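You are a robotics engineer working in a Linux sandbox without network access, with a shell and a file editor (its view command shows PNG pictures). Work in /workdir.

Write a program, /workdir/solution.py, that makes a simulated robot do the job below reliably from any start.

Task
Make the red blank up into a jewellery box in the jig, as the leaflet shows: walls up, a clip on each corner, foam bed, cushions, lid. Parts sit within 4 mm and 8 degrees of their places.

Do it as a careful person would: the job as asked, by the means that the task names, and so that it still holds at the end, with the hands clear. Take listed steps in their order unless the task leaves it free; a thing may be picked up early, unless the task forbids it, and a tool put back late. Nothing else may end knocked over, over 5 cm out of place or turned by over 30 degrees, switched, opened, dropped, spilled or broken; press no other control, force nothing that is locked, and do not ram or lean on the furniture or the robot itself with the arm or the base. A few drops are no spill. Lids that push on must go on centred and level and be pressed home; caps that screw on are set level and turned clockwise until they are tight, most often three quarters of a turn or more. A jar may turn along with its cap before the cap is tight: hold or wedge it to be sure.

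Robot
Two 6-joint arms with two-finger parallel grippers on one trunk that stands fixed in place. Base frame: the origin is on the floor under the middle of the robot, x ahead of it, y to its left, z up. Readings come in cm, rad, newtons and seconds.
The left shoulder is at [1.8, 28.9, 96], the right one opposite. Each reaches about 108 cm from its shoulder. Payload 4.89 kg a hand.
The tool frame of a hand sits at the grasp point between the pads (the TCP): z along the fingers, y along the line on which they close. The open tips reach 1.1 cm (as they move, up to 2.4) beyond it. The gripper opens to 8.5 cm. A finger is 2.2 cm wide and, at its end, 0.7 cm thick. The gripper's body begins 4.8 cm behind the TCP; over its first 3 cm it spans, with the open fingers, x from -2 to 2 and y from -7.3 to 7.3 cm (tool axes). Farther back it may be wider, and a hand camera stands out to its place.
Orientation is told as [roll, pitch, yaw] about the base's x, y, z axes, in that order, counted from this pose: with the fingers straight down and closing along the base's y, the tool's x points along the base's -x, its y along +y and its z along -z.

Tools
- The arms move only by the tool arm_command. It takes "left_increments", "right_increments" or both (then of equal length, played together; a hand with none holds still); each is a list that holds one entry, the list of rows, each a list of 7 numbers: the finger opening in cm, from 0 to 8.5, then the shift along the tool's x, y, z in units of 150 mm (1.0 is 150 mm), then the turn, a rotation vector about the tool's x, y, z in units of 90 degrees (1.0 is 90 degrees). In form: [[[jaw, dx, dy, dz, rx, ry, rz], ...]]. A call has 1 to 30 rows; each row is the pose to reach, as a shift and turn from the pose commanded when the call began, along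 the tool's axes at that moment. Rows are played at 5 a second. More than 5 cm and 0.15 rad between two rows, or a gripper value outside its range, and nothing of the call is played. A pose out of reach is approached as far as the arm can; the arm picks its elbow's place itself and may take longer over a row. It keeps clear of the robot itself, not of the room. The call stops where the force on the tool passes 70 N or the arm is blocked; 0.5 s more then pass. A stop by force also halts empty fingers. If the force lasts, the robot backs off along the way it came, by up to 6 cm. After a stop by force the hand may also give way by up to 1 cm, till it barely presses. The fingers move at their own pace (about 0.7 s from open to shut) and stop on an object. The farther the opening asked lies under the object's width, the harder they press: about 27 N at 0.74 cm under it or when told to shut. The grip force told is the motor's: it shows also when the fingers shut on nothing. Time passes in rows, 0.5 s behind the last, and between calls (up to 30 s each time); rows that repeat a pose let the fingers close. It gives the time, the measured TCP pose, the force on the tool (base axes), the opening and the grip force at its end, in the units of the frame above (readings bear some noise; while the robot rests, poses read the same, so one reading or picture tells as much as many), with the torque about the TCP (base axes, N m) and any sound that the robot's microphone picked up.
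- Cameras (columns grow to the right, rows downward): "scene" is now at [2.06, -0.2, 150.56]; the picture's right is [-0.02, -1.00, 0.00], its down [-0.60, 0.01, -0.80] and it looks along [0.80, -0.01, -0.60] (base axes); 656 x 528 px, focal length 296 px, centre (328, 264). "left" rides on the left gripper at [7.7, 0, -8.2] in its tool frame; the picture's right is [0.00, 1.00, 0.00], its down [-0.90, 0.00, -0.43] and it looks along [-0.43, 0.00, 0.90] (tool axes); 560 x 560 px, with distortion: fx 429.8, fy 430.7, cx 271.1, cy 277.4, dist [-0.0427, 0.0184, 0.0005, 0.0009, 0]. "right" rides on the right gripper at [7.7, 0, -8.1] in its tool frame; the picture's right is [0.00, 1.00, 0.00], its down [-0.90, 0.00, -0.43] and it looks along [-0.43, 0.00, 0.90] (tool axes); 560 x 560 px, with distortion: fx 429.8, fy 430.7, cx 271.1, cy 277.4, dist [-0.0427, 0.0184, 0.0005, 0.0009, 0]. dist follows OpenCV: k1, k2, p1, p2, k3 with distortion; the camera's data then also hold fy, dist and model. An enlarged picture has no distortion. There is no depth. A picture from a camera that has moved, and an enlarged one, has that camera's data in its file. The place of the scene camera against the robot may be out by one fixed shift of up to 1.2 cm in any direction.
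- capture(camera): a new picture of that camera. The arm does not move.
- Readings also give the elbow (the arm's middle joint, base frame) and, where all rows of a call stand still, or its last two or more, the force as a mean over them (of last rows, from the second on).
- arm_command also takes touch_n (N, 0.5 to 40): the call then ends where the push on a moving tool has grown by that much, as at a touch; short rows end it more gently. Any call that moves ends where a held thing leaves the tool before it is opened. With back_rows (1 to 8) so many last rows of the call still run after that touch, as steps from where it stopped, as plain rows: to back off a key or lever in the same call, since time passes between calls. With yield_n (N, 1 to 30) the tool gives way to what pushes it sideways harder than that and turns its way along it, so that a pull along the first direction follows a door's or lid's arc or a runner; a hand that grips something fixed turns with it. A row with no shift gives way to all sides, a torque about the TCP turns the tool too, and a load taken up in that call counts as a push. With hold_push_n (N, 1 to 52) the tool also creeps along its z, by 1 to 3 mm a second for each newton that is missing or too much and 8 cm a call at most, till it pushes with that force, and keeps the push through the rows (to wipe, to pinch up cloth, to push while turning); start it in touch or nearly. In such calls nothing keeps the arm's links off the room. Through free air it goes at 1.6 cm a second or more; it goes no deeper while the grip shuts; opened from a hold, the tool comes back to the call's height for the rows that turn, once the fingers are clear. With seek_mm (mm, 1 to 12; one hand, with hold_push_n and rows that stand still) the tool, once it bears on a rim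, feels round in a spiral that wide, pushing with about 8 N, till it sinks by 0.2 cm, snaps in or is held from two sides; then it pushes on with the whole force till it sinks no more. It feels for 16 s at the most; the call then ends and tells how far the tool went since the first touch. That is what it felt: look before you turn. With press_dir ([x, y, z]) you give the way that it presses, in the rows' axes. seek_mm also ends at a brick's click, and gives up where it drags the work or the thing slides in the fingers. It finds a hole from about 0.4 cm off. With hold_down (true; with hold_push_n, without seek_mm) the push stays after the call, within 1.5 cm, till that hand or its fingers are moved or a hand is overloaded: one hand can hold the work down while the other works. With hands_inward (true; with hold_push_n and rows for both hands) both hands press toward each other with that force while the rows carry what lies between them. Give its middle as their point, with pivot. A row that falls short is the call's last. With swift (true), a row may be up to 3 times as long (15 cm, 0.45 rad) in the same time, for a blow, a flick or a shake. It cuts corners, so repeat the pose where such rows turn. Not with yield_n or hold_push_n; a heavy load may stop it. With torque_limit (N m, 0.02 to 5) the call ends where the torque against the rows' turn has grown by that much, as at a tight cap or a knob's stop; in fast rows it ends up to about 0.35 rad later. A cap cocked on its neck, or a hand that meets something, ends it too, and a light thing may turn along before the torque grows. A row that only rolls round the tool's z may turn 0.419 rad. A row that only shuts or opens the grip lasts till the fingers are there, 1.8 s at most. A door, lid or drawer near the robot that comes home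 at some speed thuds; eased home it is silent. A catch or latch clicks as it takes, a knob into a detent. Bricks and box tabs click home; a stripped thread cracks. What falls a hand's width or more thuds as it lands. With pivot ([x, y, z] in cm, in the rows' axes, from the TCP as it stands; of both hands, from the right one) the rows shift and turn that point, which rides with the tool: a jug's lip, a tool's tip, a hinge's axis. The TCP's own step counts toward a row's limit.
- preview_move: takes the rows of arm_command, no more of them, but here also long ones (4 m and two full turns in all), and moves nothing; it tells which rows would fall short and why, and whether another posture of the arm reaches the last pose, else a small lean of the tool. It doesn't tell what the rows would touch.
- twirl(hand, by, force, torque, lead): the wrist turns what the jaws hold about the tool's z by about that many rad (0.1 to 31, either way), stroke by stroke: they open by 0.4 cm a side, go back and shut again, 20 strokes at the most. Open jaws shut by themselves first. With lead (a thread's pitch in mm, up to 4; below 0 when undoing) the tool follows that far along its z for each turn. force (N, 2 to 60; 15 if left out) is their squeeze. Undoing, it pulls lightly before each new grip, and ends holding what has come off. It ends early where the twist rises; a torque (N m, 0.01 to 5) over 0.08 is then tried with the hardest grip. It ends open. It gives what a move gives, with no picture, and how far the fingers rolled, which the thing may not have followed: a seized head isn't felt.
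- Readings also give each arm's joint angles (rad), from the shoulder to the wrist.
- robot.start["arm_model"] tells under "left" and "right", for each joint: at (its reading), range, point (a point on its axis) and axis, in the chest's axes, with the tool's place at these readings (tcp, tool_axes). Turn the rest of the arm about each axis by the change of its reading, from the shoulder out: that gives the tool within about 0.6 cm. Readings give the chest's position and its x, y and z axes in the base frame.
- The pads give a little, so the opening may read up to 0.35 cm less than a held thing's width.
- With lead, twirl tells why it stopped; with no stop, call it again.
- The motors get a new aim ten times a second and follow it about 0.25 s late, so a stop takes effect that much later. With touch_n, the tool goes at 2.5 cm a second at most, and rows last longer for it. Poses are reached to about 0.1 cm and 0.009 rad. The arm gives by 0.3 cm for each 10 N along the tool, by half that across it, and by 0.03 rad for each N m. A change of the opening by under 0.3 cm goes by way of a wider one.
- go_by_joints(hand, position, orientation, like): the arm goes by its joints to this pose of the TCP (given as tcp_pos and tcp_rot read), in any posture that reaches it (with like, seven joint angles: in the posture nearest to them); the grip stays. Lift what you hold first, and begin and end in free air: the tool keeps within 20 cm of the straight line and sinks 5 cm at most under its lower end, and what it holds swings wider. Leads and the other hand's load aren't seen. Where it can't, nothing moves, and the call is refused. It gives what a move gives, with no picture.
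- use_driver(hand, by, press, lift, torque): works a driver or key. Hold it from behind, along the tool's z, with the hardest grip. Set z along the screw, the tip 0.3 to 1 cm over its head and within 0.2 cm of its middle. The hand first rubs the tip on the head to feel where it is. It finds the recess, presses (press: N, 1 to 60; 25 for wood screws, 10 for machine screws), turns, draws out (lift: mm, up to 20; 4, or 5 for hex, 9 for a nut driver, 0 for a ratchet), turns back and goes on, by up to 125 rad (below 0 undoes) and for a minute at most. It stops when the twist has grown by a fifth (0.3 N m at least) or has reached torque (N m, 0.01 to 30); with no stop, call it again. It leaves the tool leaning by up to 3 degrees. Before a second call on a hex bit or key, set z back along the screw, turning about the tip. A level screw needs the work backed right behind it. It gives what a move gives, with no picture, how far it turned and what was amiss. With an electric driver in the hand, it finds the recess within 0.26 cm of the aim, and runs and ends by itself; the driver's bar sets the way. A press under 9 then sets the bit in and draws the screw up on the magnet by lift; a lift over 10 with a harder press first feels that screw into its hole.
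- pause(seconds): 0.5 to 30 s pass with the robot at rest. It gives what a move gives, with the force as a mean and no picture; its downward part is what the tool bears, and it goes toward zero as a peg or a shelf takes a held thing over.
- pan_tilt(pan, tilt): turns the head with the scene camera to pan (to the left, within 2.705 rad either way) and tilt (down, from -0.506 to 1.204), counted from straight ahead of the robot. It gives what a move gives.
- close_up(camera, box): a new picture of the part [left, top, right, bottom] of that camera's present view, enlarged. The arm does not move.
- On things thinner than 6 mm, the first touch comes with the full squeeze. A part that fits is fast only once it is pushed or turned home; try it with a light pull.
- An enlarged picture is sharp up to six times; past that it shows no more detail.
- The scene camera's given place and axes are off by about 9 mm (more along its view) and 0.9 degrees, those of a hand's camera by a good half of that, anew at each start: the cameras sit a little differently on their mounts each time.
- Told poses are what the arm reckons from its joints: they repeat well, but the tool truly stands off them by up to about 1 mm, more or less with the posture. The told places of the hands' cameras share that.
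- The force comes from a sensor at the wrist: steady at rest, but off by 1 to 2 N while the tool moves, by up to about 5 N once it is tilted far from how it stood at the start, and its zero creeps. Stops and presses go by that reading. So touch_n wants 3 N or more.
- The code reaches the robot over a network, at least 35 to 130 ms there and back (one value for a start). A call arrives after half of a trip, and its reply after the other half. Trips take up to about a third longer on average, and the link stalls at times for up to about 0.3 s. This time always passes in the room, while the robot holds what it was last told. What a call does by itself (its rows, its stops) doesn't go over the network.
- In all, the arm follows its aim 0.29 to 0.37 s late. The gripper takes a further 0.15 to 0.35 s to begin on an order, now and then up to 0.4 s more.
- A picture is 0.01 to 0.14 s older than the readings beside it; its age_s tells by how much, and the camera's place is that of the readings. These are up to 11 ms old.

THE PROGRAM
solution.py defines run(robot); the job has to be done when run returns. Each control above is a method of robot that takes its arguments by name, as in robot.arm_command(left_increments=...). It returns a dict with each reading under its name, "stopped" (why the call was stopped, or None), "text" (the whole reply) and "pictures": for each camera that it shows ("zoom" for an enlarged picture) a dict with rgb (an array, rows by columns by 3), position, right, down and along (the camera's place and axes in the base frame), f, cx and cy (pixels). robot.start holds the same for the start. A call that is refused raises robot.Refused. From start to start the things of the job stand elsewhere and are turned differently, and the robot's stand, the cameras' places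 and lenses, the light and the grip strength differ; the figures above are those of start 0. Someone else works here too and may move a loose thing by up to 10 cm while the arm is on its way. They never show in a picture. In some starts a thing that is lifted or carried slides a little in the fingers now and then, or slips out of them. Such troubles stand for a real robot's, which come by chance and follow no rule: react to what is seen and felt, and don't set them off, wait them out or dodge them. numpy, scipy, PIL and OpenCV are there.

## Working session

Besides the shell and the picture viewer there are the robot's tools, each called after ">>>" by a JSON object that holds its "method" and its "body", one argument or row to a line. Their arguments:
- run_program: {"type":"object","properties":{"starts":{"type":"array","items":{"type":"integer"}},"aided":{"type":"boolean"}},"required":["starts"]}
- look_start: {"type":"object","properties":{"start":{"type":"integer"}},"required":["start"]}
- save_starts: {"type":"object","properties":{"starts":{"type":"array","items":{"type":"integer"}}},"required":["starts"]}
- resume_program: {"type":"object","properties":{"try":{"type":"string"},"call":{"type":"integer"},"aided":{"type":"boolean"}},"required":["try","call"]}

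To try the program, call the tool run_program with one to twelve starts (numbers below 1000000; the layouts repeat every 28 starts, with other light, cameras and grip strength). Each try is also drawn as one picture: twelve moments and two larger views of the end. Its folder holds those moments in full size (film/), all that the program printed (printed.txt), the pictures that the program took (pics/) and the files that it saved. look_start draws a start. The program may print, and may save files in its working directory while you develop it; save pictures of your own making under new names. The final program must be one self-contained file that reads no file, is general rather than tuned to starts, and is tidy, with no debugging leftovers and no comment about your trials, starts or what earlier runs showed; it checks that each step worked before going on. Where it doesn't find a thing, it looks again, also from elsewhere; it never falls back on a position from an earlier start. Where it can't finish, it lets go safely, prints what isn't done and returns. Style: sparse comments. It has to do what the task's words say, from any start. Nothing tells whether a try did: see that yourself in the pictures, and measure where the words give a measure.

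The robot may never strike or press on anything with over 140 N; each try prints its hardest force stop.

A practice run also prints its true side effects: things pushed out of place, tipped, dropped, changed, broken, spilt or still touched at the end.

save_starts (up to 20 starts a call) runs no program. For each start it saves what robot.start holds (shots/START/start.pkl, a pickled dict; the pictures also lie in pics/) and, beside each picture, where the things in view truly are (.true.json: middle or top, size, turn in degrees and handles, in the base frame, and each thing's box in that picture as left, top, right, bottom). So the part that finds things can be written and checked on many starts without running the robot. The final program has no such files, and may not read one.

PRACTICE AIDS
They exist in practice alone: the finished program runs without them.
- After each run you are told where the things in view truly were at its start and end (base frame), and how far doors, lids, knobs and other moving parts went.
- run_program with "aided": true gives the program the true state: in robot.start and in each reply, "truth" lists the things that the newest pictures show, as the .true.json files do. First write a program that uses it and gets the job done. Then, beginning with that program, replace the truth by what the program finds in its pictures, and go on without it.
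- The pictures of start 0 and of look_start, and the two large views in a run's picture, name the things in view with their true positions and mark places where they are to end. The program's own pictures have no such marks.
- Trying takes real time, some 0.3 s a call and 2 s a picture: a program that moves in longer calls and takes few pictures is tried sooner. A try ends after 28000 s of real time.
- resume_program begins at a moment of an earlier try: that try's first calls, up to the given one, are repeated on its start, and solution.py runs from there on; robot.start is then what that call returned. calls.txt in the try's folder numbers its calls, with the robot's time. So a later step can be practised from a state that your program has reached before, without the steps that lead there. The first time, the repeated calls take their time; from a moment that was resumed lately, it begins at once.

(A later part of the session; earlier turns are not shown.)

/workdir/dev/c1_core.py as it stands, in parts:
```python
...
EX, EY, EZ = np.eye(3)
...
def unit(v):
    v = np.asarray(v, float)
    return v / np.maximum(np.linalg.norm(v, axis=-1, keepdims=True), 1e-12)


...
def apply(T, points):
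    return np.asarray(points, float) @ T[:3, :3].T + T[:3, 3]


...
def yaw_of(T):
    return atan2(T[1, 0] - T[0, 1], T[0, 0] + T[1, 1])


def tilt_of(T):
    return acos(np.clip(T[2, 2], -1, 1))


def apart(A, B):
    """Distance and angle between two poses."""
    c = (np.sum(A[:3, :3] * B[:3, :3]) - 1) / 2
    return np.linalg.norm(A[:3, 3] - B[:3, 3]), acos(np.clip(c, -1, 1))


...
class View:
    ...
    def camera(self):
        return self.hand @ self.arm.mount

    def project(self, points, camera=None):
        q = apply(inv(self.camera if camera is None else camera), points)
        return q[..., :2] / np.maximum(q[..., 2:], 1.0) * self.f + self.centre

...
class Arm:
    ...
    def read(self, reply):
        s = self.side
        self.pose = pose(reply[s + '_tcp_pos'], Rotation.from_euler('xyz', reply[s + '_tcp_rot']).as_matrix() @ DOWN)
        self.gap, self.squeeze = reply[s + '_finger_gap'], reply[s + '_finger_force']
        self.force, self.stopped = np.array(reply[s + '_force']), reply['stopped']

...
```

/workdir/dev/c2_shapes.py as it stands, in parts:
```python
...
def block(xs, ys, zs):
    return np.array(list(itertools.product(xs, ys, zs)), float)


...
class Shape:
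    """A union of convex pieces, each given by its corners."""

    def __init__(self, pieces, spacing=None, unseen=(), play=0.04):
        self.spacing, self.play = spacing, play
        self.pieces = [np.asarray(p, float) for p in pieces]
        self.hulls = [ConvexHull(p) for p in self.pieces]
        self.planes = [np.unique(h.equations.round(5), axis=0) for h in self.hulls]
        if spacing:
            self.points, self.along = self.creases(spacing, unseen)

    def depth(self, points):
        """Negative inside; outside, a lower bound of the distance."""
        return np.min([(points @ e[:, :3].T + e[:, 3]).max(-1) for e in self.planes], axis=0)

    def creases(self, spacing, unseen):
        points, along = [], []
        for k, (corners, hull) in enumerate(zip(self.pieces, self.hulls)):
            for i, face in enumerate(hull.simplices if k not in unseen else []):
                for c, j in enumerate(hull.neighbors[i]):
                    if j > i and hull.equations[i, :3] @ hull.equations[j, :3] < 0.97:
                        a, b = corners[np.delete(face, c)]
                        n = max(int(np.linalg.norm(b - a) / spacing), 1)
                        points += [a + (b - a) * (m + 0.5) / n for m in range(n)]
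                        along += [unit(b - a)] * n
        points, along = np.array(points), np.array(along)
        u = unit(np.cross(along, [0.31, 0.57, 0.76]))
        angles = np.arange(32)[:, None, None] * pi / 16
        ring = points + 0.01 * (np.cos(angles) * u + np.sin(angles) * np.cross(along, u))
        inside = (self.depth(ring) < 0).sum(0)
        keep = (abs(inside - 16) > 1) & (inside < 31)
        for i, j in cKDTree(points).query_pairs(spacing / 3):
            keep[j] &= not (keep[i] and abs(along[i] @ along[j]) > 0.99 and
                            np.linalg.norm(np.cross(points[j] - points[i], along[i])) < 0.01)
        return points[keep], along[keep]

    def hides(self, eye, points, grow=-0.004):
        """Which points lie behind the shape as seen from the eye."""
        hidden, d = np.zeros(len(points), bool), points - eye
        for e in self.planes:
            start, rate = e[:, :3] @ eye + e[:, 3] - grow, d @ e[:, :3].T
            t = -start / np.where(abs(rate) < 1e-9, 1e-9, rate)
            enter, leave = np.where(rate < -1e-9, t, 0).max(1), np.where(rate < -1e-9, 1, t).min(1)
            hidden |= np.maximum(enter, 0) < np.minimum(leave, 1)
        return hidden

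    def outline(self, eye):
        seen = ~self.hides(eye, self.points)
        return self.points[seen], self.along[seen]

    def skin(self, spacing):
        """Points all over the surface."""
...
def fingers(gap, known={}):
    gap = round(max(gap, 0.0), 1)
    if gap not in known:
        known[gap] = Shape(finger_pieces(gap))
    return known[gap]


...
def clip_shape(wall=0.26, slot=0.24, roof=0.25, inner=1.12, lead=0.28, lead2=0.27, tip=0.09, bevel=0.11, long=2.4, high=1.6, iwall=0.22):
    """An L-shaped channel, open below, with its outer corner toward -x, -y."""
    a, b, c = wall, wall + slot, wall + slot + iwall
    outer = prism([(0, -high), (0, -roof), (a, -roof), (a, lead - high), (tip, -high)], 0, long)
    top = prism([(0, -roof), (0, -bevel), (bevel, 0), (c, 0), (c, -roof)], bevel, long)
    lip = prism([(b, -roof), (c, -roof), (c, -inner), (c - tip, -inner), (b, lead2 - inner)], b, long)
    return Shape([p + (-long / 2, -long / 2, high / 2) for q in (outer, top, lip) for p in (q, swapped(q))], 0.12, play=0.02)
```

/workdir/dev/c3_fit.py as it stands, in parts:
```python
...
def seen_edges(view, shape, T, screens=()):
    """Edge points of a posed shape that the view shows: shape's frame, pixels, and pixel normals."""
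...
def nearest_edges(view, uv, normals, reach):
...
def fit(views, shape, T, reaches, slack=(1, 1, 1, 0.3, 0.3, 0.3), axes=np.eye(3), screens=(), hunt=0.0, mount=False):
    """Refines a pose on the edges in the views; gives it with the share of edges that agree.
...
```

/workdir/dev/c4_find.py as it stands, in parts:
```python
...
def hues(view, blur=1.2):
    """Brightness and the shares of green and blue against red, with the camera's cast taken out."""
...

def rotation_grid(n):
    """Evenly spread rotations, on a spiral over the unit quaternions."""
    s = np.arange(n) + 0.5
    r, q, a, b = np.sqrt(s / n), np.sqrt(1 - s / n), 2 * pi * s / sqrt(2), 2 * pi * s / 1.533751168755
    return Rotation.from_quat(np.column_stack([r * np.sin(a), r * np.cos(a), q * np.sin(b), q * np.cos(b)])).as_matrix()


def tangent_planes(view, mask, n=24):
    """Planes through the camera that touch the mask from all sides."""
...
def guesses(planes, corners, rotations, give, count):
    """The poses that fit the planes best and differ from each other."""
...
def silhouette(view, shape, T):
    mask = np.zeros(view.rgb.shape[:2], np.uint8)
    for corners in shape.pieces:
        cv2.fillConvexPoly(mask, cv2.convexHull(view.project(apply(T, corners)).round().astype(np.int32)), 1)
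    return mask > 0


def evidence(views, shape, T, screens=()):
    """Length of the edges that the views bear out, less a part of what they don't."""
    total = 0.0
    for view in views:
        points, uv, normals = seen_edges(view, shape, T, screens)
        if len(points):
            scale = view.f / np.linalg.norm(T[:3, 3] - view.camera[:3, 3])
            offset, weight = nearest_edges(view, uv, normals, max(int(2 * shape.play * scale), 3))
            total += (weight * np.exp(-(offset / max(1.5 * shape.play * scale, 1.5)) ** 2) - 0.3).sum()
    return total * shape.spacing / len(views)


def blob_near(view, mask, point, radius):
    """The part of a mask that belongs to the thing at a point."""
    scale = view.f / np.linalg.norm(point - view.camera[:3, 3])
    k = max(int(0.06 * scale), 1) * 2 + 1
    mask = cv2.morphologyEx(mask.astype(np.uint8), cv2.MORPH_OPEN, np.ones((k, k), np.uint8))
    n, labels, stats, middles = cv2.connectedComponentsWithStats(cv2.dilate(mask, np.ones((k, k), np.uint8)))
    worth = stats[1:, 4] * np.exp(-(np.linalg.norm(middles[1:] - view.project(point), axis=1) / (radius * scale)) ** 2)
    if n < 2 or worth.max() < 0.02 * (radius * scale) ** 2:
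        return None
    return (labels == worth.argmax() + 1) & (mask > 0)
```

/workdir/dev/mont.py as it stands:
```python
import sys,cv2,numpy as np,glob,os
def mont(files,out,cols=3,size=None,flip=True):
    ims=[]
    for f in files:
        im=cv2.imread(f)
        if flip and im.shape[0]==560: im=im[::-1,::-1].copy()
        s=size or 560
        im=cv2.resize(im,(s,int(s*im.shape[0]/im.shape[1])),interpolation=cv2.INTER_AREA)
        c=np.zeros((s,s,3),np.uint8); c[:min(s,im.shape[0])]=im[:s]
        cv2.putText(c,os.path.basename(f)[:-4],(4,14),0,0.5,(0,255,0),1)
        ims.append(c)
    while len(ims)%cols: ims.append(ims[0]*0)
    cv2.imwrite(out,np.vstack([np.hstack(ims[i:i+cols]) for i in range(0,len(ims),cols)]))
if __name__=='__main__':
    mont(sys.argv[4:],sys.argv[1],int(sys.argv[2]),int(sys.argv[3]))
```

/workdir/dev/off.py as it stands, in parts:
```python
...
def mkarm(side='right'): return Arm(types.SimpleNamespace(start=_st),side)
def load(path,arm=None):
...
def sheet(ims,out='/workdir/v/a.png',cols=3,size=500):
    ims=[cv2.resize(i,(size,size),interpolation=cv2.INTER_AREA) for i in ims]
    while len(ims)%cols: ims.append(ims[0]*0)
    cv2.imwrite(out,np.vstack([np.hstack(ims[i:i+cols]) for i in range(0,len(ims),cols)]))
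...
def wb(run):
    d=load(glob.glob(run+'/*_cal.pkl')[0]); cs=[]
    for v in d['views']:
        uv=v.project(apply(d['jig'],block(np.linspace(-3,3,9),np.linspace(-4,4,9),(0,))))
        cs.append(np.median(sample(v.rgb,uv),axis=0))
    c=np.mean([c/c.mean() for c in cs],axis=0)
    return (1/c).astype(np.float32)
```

View /workdir/v/b.png

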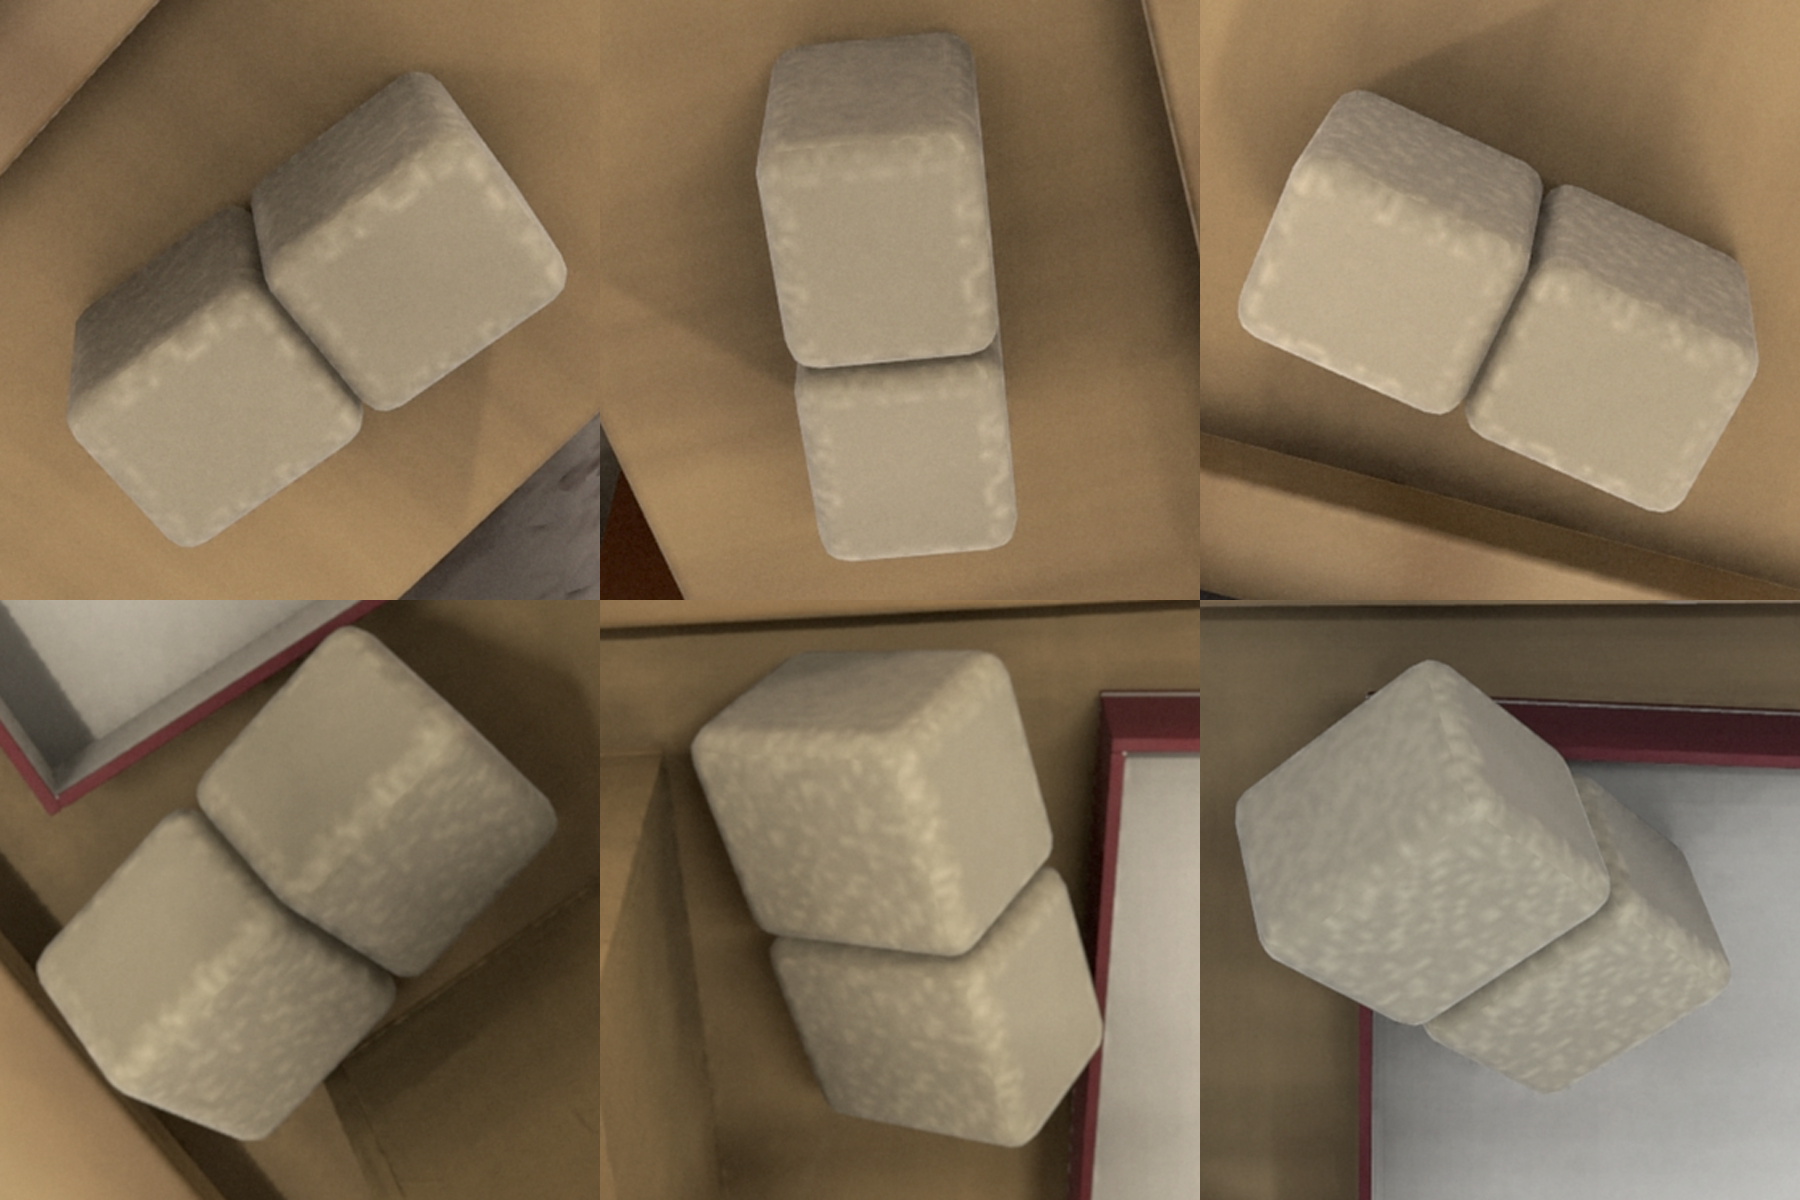

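View /workdir/v/c.png

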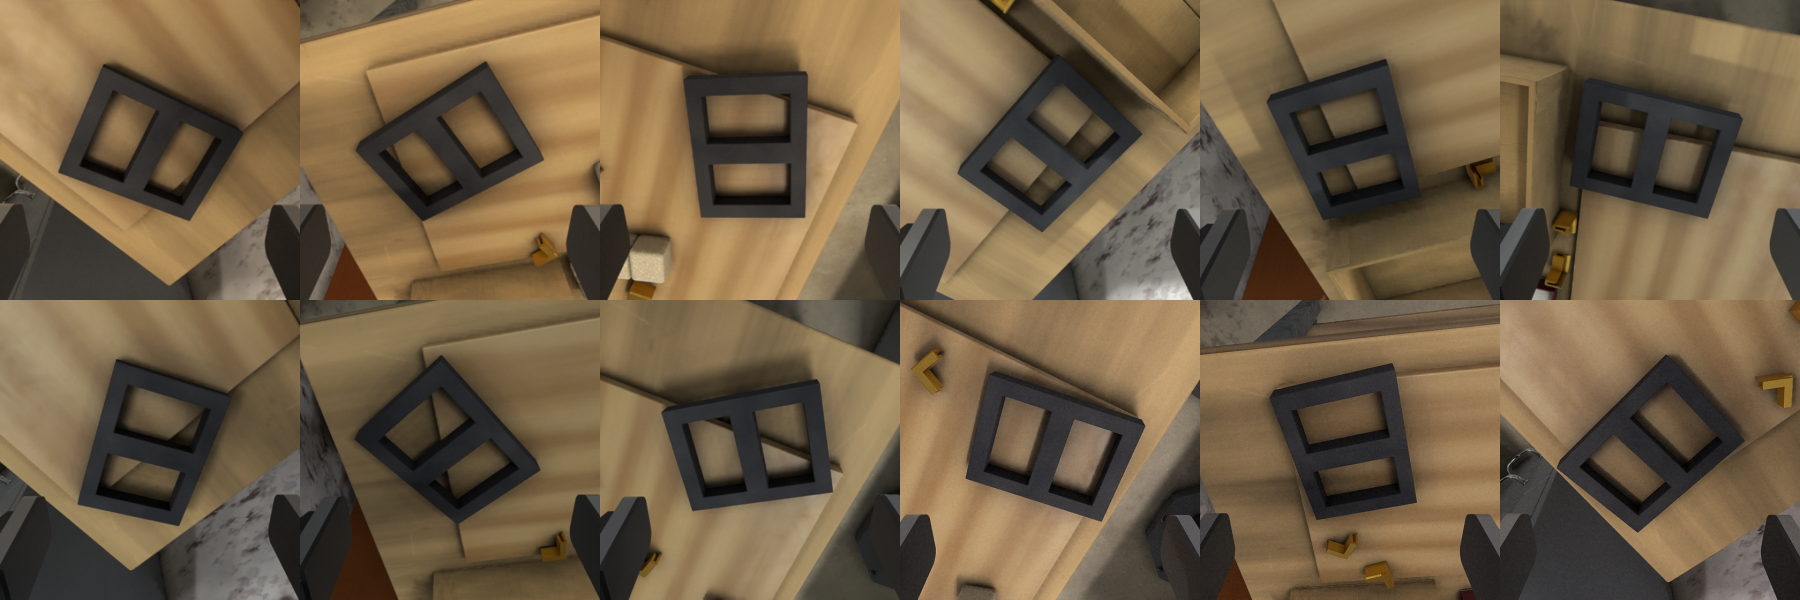

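View /workdir/v/a.png

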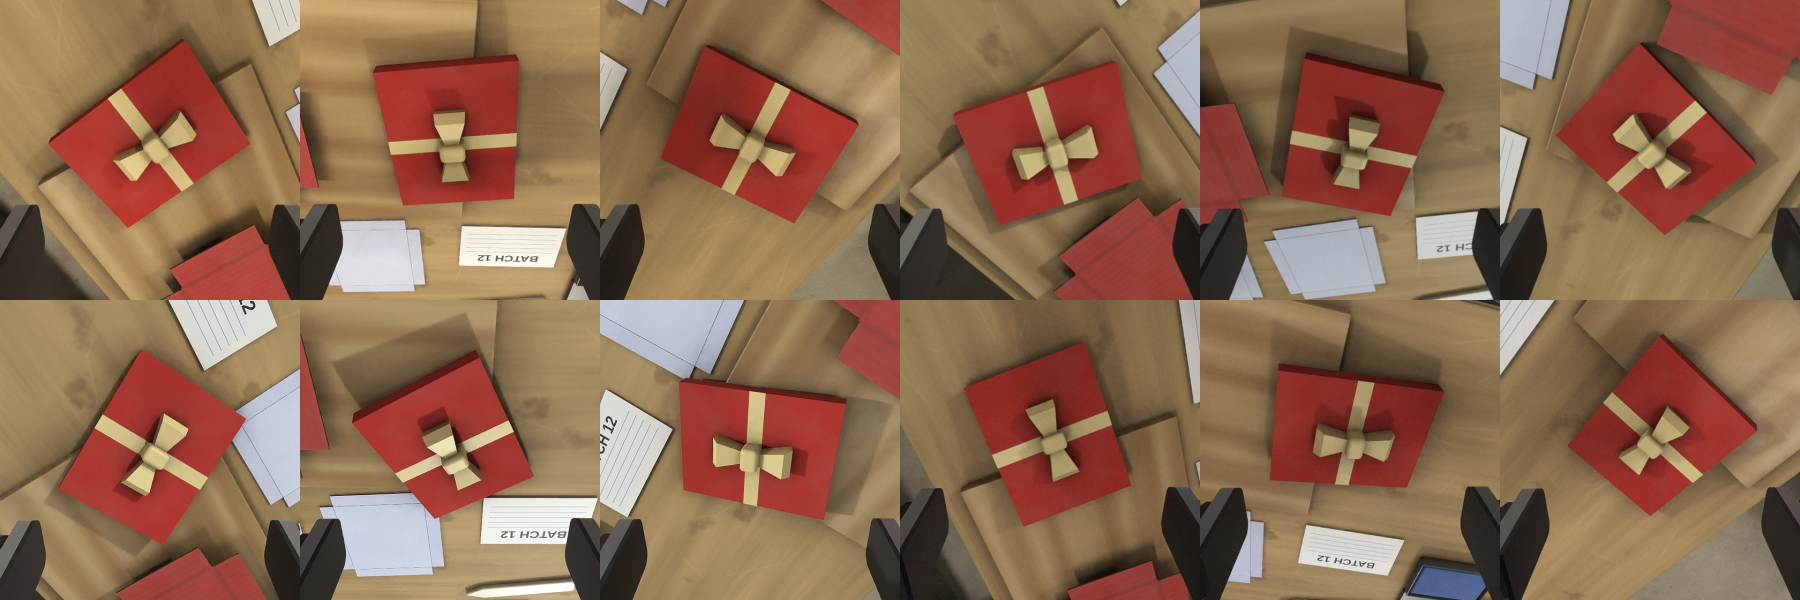

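```bash
cd /workdir/dev; python - <<'E'
s=open('c2_shapes.py').read()
a=s.index("    def __init__(self, pieces"); b=s.index("    def depth(self")
s=s[:a]+'''    def __init__(self, pieces, spacing=None, unseen=(), play=0.04, smooth=False):
        self.spacing, self.play, self.smooth = spacing, play, smooth
        self.pieces = [np.asarray(p, float) for p in pieces]
        self.hulls = [ConvexHull(p) for p in self.pieces]
        self.planes = [np.unique(h.equations.round(5), axis=0) for h in self.hulls]
        corners = np.vstack(self.pieces)
        self.corners = corners[ConvexHull(corners).vertices]
        if spacing:
            self.points, self.along, self.sides = self.creases(spacing, unseen)

'''+s[b:]
a=s.index("    def creases(self"); b=s.index("    def hides(self")
s=s[:a]+'''    def creases(self, spacing, unseen):
        """Points along the edges, with each edge's direction and the normals of its two faces."""
        points, along, sides = [], [], []
        for k, (corners, hull) in enumerate(zip(self.pieces, self.hulls)):
            for i, face in enumerate(hull.simplices if k not in unseen else []):
                for c, j in enumerate(hull.neighbors[i]):
                    normals = hull.equations[[i, j], :3]
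                    a, b = corners[np.delete(face, c)]
                    n = int(np.linalg.norm(b - a) / spacing + 0.3)
                    if j > i and normals[0] @ normals[1] < 0.97:
                        points += [a + (b - a) * (m + 0.5) / n for m in range(n)]
                        along += [unit(b - a)] * n
                        sides += [normals] * n
        points, along, sides = np.array(points), np.array(along), np.array(sides)
        u = unit(np.cross(along, [0.31, 0.57, 0.76]))
        angles = np.arange(32)[:, None, None] * pi / 16
        ring = points + 0.01 * (np.cos(angles) * u + np.sin(angles) * np.cross(along, u))
        inside = (self.depth(ring) < 0).sum(0)
        keep = (abs(inside - 16) > 1) & (inside < 31)
        for i, j in cKDTree(points).query_pairs(spacing / 3):
            keep[j] &= not (keep[i] and abs(along[i] @ along[j]) > 0.99 and
                            np.linalg.norm(np.cross(points[j] - points[i], along[i])) < 0.01)
        return points[keep], along[keep], sides[keep]

'''+s[b:]
s=s.replace('''        seen = ~self.hides(eye, self.points)
''','''        seen = ~self.hides(eye, self.points)
        if self.smooth:
            seen &= (self.sides * (eye - self.points)[:, None]).sum(2).prod(1) < 0
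''')
s+='''

def rounded(half, radius):
    ways = unit(block((0, 1), (0, 1), (0, 1))[1:])
    return np.vstack([(np.array(half) - radius + radius * ways) * s for s in block((-1, 1), (-1, 1), (-1, 1))])


def cushion_shape(wide=1.8, long=3.15, high=1.35, gap=0.05, radius=0.3):
    half = rounded((wide, (long - gap) / 2, high), radius)
    return Shape([half + EY * s * (long + gap) / 2 for s in (1, -1)], 0.2, play=0.04, smooth=True)


def bed_shape(long=6.05, wide=4.55, high=0.8, bar=0.85, end=4.65, side=3.25):
    z = (-high, high)
    return Shape([block((-bar, bar), (-side, side), z)] + [
        p * (s, s, 1) for s in (1, -1)
        for p in (block((-long, long), (side, wide), z), block((end, long), (-side, side), z))], 0.35)


def lid_shape(long=7.25, wide=5.75, high=1.3, ribbon=0.7, kx=0.8, ky=1.0, kz=1.9, bx=3.5, by=1.4, bz=2.0, bl=0.3):
    """The origin is in the middle of the top face, under the knot."""
    loop = np.vstack([block((kx,), (-0.5, 0.5), (0.5, 1.4)), block((bx,), (-by, by), (bl, bz))])
    return Shape([block((-long, long), (-wide, wide), (-high, 0)), block((-ribbon, ribbon), (-wide, wide), (0, 0.02)),
                  block((-kx, kx), (-ky, ky), (0, kz)), loop, loop * (-1, 1, 1)], 0.35, unseen=(2, 3, 4))


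def blank_shape(wide=5.0, long=6.5, flap=3.0, fx=5.0, fy=6.5):
    z = (-0.1, 0.1)
    return Shape([block((-wide - flap, wide + flap), (-fy, fy), z), block((-fx, fx), (-long - flap, long + flap), z)], 0.4)
'''
open('c2_shapes.py','w').write(s)
s=open('c4_find.py').read()
s=s.replace('''def rotation_grid''','''def beige(view):
    r, g, b = hues(view, 2.0)
    return (r > 35) & (b > 0.72) & (b < 0.89) & (g > 0.63 + 0.34 * b) & (g < 1.03)


def black(view):
    r, g, b = hues(view, 1.5)
    return (b > 0.9) & (g > 0.85) & (r < 0.5 * np.median(r[b < 0.7]))


def red(view):
    r, g, b = hues(view)
    return (g < 0.5) & (r > 30) & (b > 0.6 * g)


def rotation_grid''')
open('c4_find.py','w').write(s)
E
cat > t10.py <<'E'
exec(open('off.py').read())
ims=[]; kind=sys.argv[1]; fn=globals()[sys.argv[2]]; rad=float(sys.argv[3])
for run in sorted(glob.glob('../runs/010_start*')):
  bal=wb(run)
  for f in sorted(glob.glob(run+'/*_%s.pkl'%kind)):
    d=load(f); vs=d['views']; vs[0].arm.balance=bal; p=np.array(d['thing']['centre'])
    for v in vs[:int(sys.argv[4])]:
        im=v.rgb[...,::-1].copy(); m0=fn(v); m=blob_near(v,m0,p,rad)
        im[m0]=im[m0]*0.5+(0,90,0)
        if m is not None: cv2.drawContours(im,cv2.findContours(m.astype(np.uint8),cv2.RETR_LIST,cv2.CHAIN_APPROX_NONE)[0],-1,(255,0,255),2)
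        ims.append(im)
sheet(ims,cols=8,size=220)
E
python t10.py cushion beige 3.5 2
```

```text
(no output)
```

View /workdir/v/a.png

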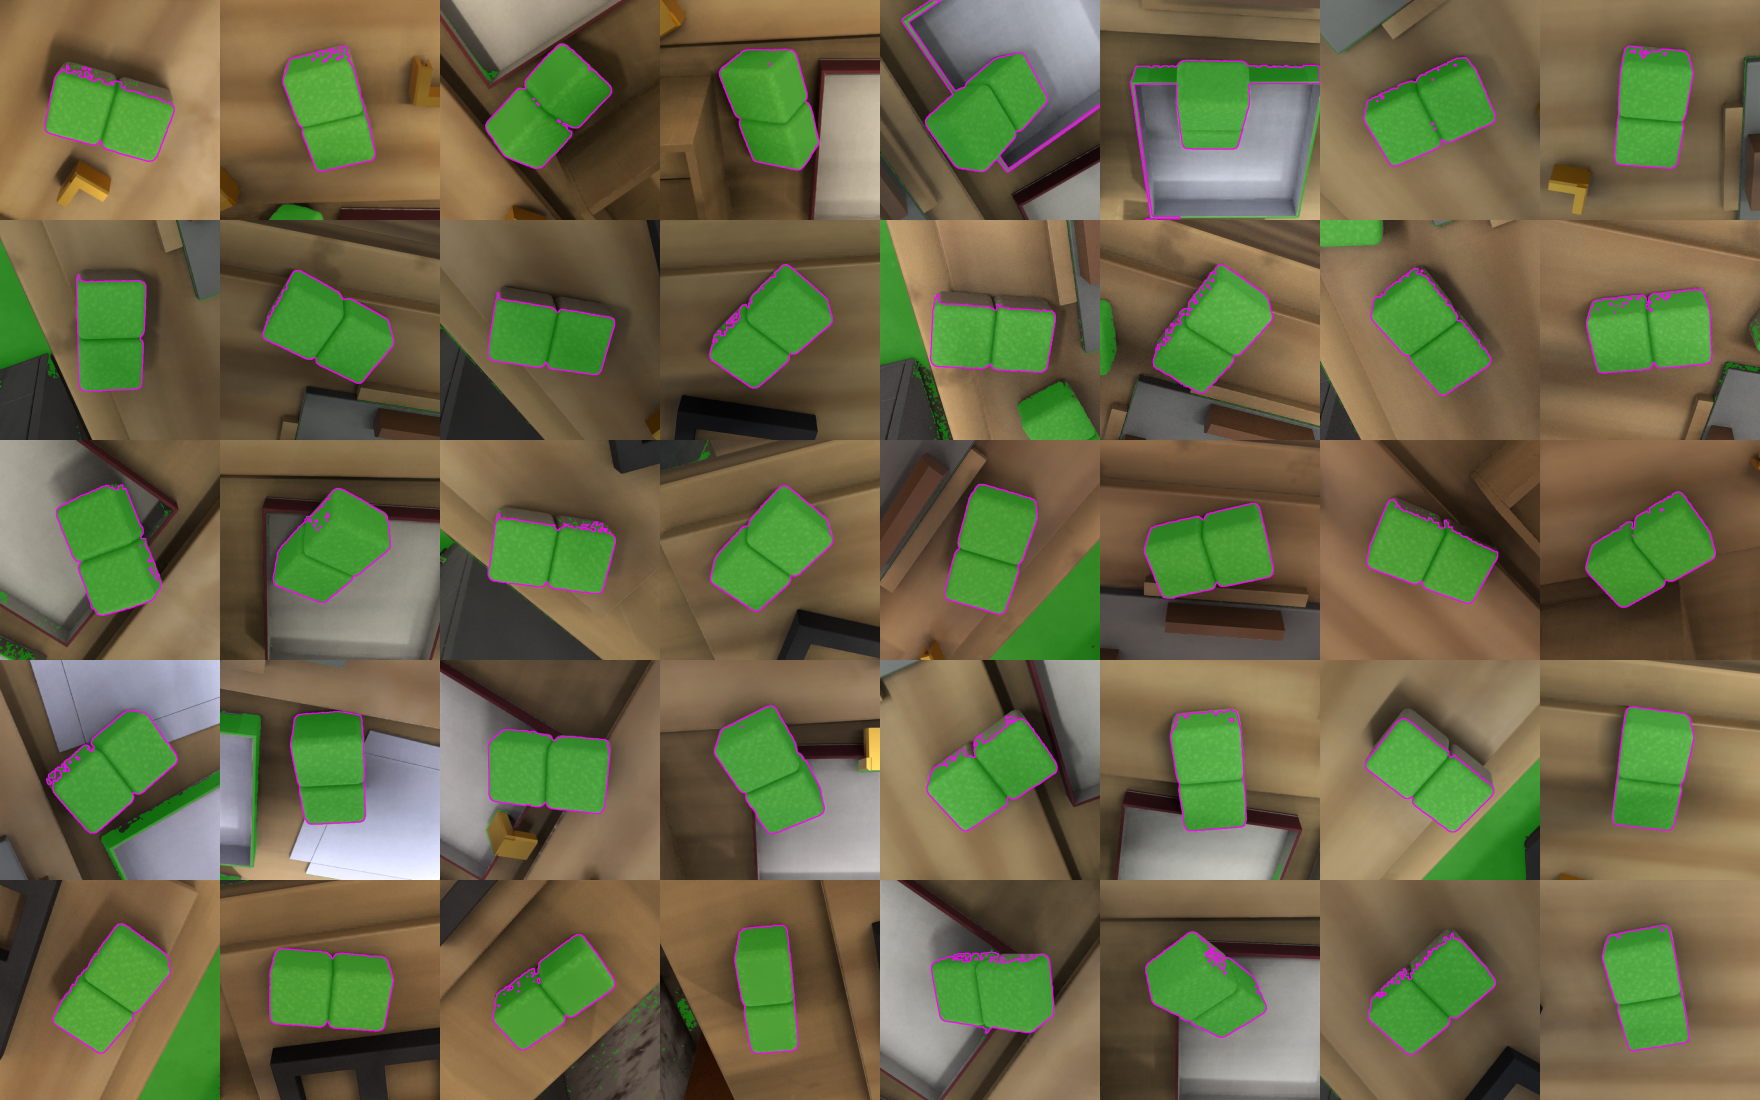

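```bash
cd /workdir/dev; python - <<'E'
s=open('c4_find.py').read()
a=s.index("def blob_near")
s=s[:a]+'''def disc(width):
    k = max(int(width / 2), 1) * 2 + 1
    return cv2.getStructuringElement(cv2.MORPH_ELLIPSE, (k, k))


class Kind:
    """What a part looks like: its shape and colour, the thinnest piece of it, and how it may lie."""

    def __init__(self, name, shape, colour, thin, rotations):
        self.name, self.shape, self.colour, self.thin, self.rotations = name, shape, colour, thin, rotations
        self.radius = np.linalg.norm(shape.corners, axis=1).max()

    def mask(self, view, point):
        scale = view.f / np.linalg.norm(point - view.camera[:3, 3])
        mask = self.colour(view) & ~silhouette(view, fingers(view.gap), view.hand)
        mask = cv2.morphologyEx(mask.astype(np.uint8), cv2.MORPH_CLOSE, disc(0.1 * scale))
        return cv2.morphologyEx(mask, cv2.MORPH_OPEN, disc(self.thin * scale)), scale

    def blob(self, view, point):
        """The patch of the part's colour that lies nearest to a point."""
        mask, scale = self.mask(view, point)
        size = self.radius * scale
        mask &= cv2.circle(np.zeros_like(mask), tuple(view.project(point).astype(int).tolist()), int(1.6 * size), 1, -1)
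        n, labels, stats, middles = cv2.connectedComponentsWithStats(cv2.dilate(mask, disc(0.15 * scale)))
        worth = stats[1:, 4] * np.exp(-(np.linalg.norm(middles[1:] - view.project(point), axis=1) / size) ** 2)
        if n < 2 or worth.max() < 0.05 * size ** 2:
            return None
        return (labels == worth.argmax() + 1) & (mask > 0)

    def refine(self, views, T, reach=1.0, screens=(), free=0.3):
        r = self.radius * reach
        return fit(views, self.shape, T, [max(r * k, 2.5 * self.shape.play) for k in (0.1, 0.06, 0.03, 0.0)],
                   slack=(0.2 * r,) * 3 + (free,) * 3, screens=screens)[0]

    def support(self, views, T, screens=()):
        """How well the views bear out a pose: by edges and by colour."""
        edges, colour = [], []
        for view in views:
            S = fit([view], self.shape, T, [3 * self.shape.play], (0.03,) * 3 + (0.003,) * 3, screens=screens)[0]
            inside = silhouette(view, self.shape, S) & ~silhouette(view, fingers(view.gap), view.hand)
            edges.append(evidence(view, self.shape, S, screens) / self.radius)
            colour.append((self.colour(view) & inside).sum() / (inside.sum() + 1))
        return np.mean(edges), np.mean(colour)

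    def locate(self, views, point, screens=(), count=10):
        """Candidate poses of the part near a point, the best first, each as (edge support, colour share, pose)."""
        blobs = [(view, self.blob(view, point)) for view in views]
        planes = [tangent_planes(view, blob) for view, blob in blobs if blob is not None]
        if not planes or sum(map(len, planes)) < 12:
            return []
        found = []
        for _, T in guesses(np.vstack(planes), self.shape.corners, self.rotations, 0.04 * self.radius, count):
            T = self.refine(views, T, screens=screens)
            if all(apart(T, other[2])[1] > 0.05 for other in found):
                found.append((*self.support(views, T, screens), T))
        return sorted(found, key=lambda f: -f[0] - 3 * f[1])


TURNS = rotation_grid(4000)
HALF_TURNS = TURNS[(TURNS[:, 2, 2] > 0) & (TURNS[:, 0, 0] > 0)]
LYING = HALF_TURNS[HALF_TURNS[:, 2, 2] > 0.75]
CLIP = Kind('clip', clip_shape(), gold, 0.08, TURNS)
CUSHION = Kind('cushion', cushion_shape(), beige, 1.7, HALF_TURNS)
BED = Kind('foam bed', bed_shape(), black, 0.7, LYING)
LID = Kind('lid', lid_shape(), red, 1.0, LYING)
BLANK = Kind('blank', blank_shape(), red, 1.0, LYING)
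'''
a=s.index("def evidence"); b=s.index("def disc")
s=s[:a]+'''def evidence(view, shape, T, screens=()):
    """Length of the edges that a view bears out, less a part of those that it doesn't."""
    points, uv, normals = seen_edges(view, shape, T, screens)
    if not len(points):
        return 0.0
    play = shape.play * view.f / np.linalg.norm(T[:3, 3] - view.camera[:3, 3])
    offset, weight = nearest_edges(view, uv, normals, max(int(2 * play), 3))
    return (weight * np.exp(-(offset / max(1.5 * play, 1.5)) ** 2) - 0.3).sum() * shape.spacing


'''+s[b:]
s=s.replace('''    for corners in shape.pieces:
        cv2.fillConvexPoly(mask, cv2.convexHull(view.project(apply(T, corners)).round().astype(np.int32)), 1)''','''    for corners in shape.pieces:
        cv2.fillConvexPoly(mask, cv2.convexHull(view.project(apply(T, corners)).round().astype(np.int32)), 1)''')
open('c4_find.py','w').write(s)
E
cat > t8.py <<'E'
exec(open('off.py').read())
kind=sys.argv[1]; K=globals()[sys.argv[2]]; out={}
for run in sorted(glob.glob('../runs/010_start*')):
  bal=wb(run)
  for f in sorted(glob.glob(run+'/*_%s.pkl'%kind)):
    d=load(f); vs=d['views']; vs[0].arm.balance=bal; p=np.array(d['thing']['centre'])
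    t0=time.time()
    res=K.locate(vs,p)
    if not res: print(f,'none'); continue
    e,c,T=res[0]
    o=[r for r in res if 0.3<apart(r[2],T)[1] and (K is CLIP or apart(r[2],T)[1]<2.8)]+[(-9,0,0)]
    print(f[13:],'%.1f'%(time.time()-t0),'e %.1f c %.2f next %.1f %.2f'%(e,c,*o[0][:2]),(T[:3,3]-p).round(2),'tilt %.0f'%np.degrees(tilt_of(T)),d['thing']['tilt'],'yaw %.0f'%np.degrees(yaw_of(T)),d['thing']['yaw'])
    out[f]=T
pickle.dump(out,open(kind+'T.pkl','wb'))
E
python t8.py cushion CUSHION; python t8.py bed BED; python t8.py lid LID;  python t8.py lcal BLANK
```

```text
tart0/0053_cushion.pkl 0.9 e 3.7 c 0.90 next 1.5 0.90 [ 0.04  0.1  -0.  ] tilt 2 0 yaw -77 104.0
tart0/0059_cushion.pkl 1.0 e 3.1 c 0.92 next 1.1 0.95 [ 0.03  0.08 -0.06] tilt 37 33 yaw -76 103.0
tart1/0035_cushion.pkl 1.1 e 3.2 c 0.96 next -0.0 0.96 [-0.02  0.05 -0.05] tilt 29 28 yaw 92 -87.0
tart1/0047_cushion.pkl 1.1 e 3.7 c 0.96 next 0.4 0.97 [-0.06  0.07 -0.04] tilt 2 0 yaw 79 -101.0
tart12/0047_cushion.pkl 1.2 e 1.3 c 0.92 next 0.1 0.81 [-0.26 -0.02  0.24] tilt 81 0 yaw -20 -20.0
tart12/0059_cushion.pkl 1.2 e 3.9 c 0.89 next 1.6 0.93 [-0.05 -0.06 -0.15] tilt 2 0 yaw 44 43.0
tart16/0035_cushion.pkl 1.2 e 1.6 c 0.95 next 0.3 0.91 [-0.1  -0.17  0.58] tilt 78 0 yaw -108 -108.0
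tart16/0047_cushion.pkl 1.1 e 3.9 c 0.94 next 1.7 0.96 [-0.02 -0.    0.06] tilt 1 0 yaw 18 18.0
tart19/0053_cushion.pkl 1.2 e 3.2 c 0.97 next 0.9 0.96 [-0.02 -0.02 -0.01] tilt 18 18 yaw 57 58.0
tart19/0071_cushion.pkl 1.2 e 4.0 c 0.93 next 1.6 0.95 [ 0.02 -0.   -0.01] tilt 3 0 yaw 34 34.0
tart21/0041_cushion.pkl 0.9 e 3.5 c 0.95 next 1.8 0.95 [ 0.03 -0.04  0.  ] tilt 1 0 yaw 20 -160.0
tart21/0059_cushion.pkl 1.0 e 3.2 c 0.92 next 1.2 0.96 [ 0.04 -0.05 -0.02] tilt 5 0 yaw 23 -157.0
tart27/0035_cushion.pkl 1.0 e 3.2 c 0.96 next 1.0 0.93 [0.04 0.04 0.06] tilt 3 0 yaw -74 107.0
tart27/0065_cushion.pkl 1.0 e 2.5 c 0.97 next 1.4 0.95 [0.1  0.04 0.02] tilt 1 0 yaw -67 -66.0
tart4/0047_cushion.pkl 1.0 e 3.5 c 0.89 next 1.5 0.93 [0.03 0.   0.02] tilt 1 0 yaw -77 103.0
tart4/0053_cushion.pkl 0.8 e 4.0 c 0.88 next 1.6 0.91 [ 0.    0.   -0.01] tilt 1 0 yaw -91 -92.0
tart5/0065_cushion.pkl 0.8 e 3.6 c 0.96 next 1.4 0.97 [-0.03 -0.06 -0.02] tilt 2 0 yaw -14 -14.0
tart5/0071_cushion.pkl 0.9 e 4.5 c 0.97 next 0.4 0.90 [-0.01 -0.07 -0.1 ] tilt 90 90 yaw 79 80.0
tart8/0053_cushion.pkl 0.8 e 3.7 c 0.95 next 0.6 0.92 [-0.08 -0.1  -0.04] tilt 27 26 yaw -51 -51.0
tart8/0059_cushion.pkl 0.8 e 3.8 c 0.93 next 1.6 0.94 [-0.03 -0.08 -0.01] tilt 1 0 yaw -80 100.0
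tart0/0071_bed.pkl 0.8 e 5.1 c 0.78 next 0.1 0.72 [ 0.04  0.05 -0.1 ] tilt 1 0 yaw -70 110.0
tart1/0071_bed.pkl 0.8 e 4.6 c 0.86 next -2.6 0.43 [-0.04  0.05 -0.08] tilt 1 0 yaw -3 177.0
tart12/0065_bed.pkl 0.7 e 5.6 c 0.83 next -0.3 0.73 [-0.06 -0.08 -0.22] tilt 1 0 yaw -15 -16.0
tart16/0065_bed.pkl 0.6 e 5.4 c 0.84 next 0.8 0.78 [ 0.02 -0.03  0.01] tilt 0 0 yaw 7 -173.0
tart19/0065_bed.pkl 0.6 e 4.8 c 0.82 next -0.9 0.73 [ 0.04 -0.05 -0.1 ] tilt 0 0 yaw -31 149.0
tart21/0071_bed.pkl 0.5 e 5.1 c 0.85 next -0.0 0.78 [ 0.01 -0.08 -0.08] tilt 11 10 yaw 85 85.0
tart27/0071_bed.pkl 0.6 e 5.2 c 0.87 next -9.0 0.00 [ 0.08  0.02 -0.16] tilt 1 0 yaw -89 91.0
tart4/0071_bed.pkl 0.6 e 5.8 c 0.83 next -2.8 0.38 [-0.   -0.   -0.05] tilt 1 0 yaw 32 32.0
tart5/0059_bed.pkl 0.5 e 5.2 c 0.78 next -9.0 0.00 [ 0.01 -0.09 -0.12] tilt 1 0 yaw -90 -90.0
tart8/0071_bed.pkl 0.6 e 5.7 c 0.86 next -0.6 0.60 [-0.06 -0.03 -0.08] tilt 1 0 yaw 25 -155.0
tart0/0090_lid.pkl 0.6 e 1.1 c 0.78 next -1.1 0.76 [ 0.05 -0.02 -1.33] tilt 3 0 yaw 6 -173.0
tart1/0090_lid.pkl 0.5 e -0.7 c 0.72 next -1.2 0.73 [ 0.02  0.33 -3.06] tilt 4 0 yaw -22 -22.0
tart12/0090_lid.pkl 0.6 e -0.5 c 0.77 next -0.7 0.73 [ 0.03 -0.05 -2.36] tilt 10 0 yaw -7 172.0
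tart16/0090_lid.pkl 0.5 e -0.8 c 0.73 next -1.4 0.67 [ 0.41 -1.4  -5.79] tilt 46 8 yaw -90 -88.0
tart19/0090_lid.pkl 0.5 e -0.8 c 0.72 next -1.6 0.66 [-0.33  0.48 -5.16] tilt 25 6 yaw -84 -83.0
tart21/0090_lid.pkl 0.7 e -0.9 c 0.73 next -1.6 0.69 [ 1.06 -0.44 -4.91] tilt 35 0 yaw -8 171.0
tart27/0090_lid.pkl 0.6 e 0.1 c 0.72 next -1.8 0.70 [-0.12  0.   -4.92] tilt 32 8 yaw -58 123.0
tart4/0090_lid.pkl 0.7 e -1.2 c 0.71 next -1.6 0.68 [-0.12 -0.02 -4.34] tilt 25 7 yaw -50 133.0
tart5/0090_lid.pkl 0.6 e -1.5 c 0.71 next -1.6 0.72 [ 0.12  0.3  -3.95] tilt 34 0 yaw -75 108.0
tart8/0090_lid.pkl 0.7 e -1.1 c 0.73 next -1.2 0.70 [ 0.04 -0.55 -3.83] tilt 44 9 yaw 23 -154.0
tart0/0082_lcal.pkl 0.7 e 0.2 c 0.96 next -1.4 0.90 [ 0.56 -0.08 -1.09] tilt 0 0 yaw -0 -90.0
tart1/0082_lcal.pkl 0.8 e 0.4 c 0.94 next -1.6 0.90 [0.25 0.12 0.02] tilt 2 0 yaw 0 -90.0
tart12/0082_lcal.pkl 0.7 e 0.9 c 0.96 next -1.7 0.93 [ 0.3  -0.06 -0.74] tilt 1 0 yaw -0 -90.0
tart16/0082_lcal.pkl 0.8 e 0.5 c 0.93 next -1.3 0.90 [ 0.61 -0.13 -2.49] tilt 5 0 yaw 1 -90.0
tart19/0082_lcal.pkl 0.9 e -0.4 c 0.95 next -1.5 0.92 [-0.13 -0.35 -0.35] tilt 1 0 yaw -1 -90.0
tart21/0082_lcal.pkl 0.7 e 0.8 c 0.97 next -1.6 0.93 [ 0.02  0.02 -0.34] tilt 0 0 yaw -0 -90.0
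tart27/0082_lcal.pkl 0.7 e 1.6 c 0.94 next -1.4 0.91 [ 0.27 -0.3  -0.58] tilt 2 0 yaw 0 -90.0
tart4/0082_lcal.pkl 0.7 e 0.8 c 0.95 next -1.7 0.90 [ 0.   -0.05 -0.16] tilt 1 0 yaw -0 -90.0
tart5/0082_lcal.pkl 0.8 e 0.0 c 0.92 next -1.7 0.91 [ 0.08 -0.26  0.22] tilt 2 0 yaw -0 -90.0
tart8/0082_lcal.pkl 0.8 e -0.3 c 0.89 next -1.5 0.88 [ 0.08 -0.58 -0.2 ] tilt 5 0 yaw 1 -90.0
```

```bash
cd /workdir/dev; ls ../runs/009_start1/pics | tr '\n' ' '; python - <<'E'
exec(open('off.py').read())
a=mkarm(); print(a.base,a.upper,a.fore,a.offset,a.knuckle,a.length)
E
cd ..; python dev/mont.py v/a.png 3 520 $(ls runs/009_start1/pics/*zoom.png | tail -n +9 | head -6)
```

```text
000_left.json 000_left.png 000_right.json 000_right.png 000_scene.json 000_scene.png 004_zoom.json 004_zoom.png 006_zoom.json 006_zoom.png 009_zoom.json 009_zoom.png 012_zoom.json 012_zoom.png 014_zoom.json 014_zoom.png 021_zoom.json 021_zoom.png 023_zoom.json 023_zoom.png 025_zoom.json 025_zoom.png 028_zoom.json 028_zoom.png 030_zoom.json 030_zoom.png 033_zoom.json 033_zoom.png 035_zoom.json 035_zoom.png 038_zoom.json 038_zoom.png 044_zoom.json 044_zoom.png 060_zoom.json 060_zoom.png 062_zoom.json 062_zoom.png 065_zoom.json 065_zoom.png 068_zoom.json 068_zoom.png 070_zoom.json 070_zoom.png [  6.01 -42.    96.  ] 42.50168770273369 39.20205700700781 13.40186 9.999103999999996 24.204792
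```

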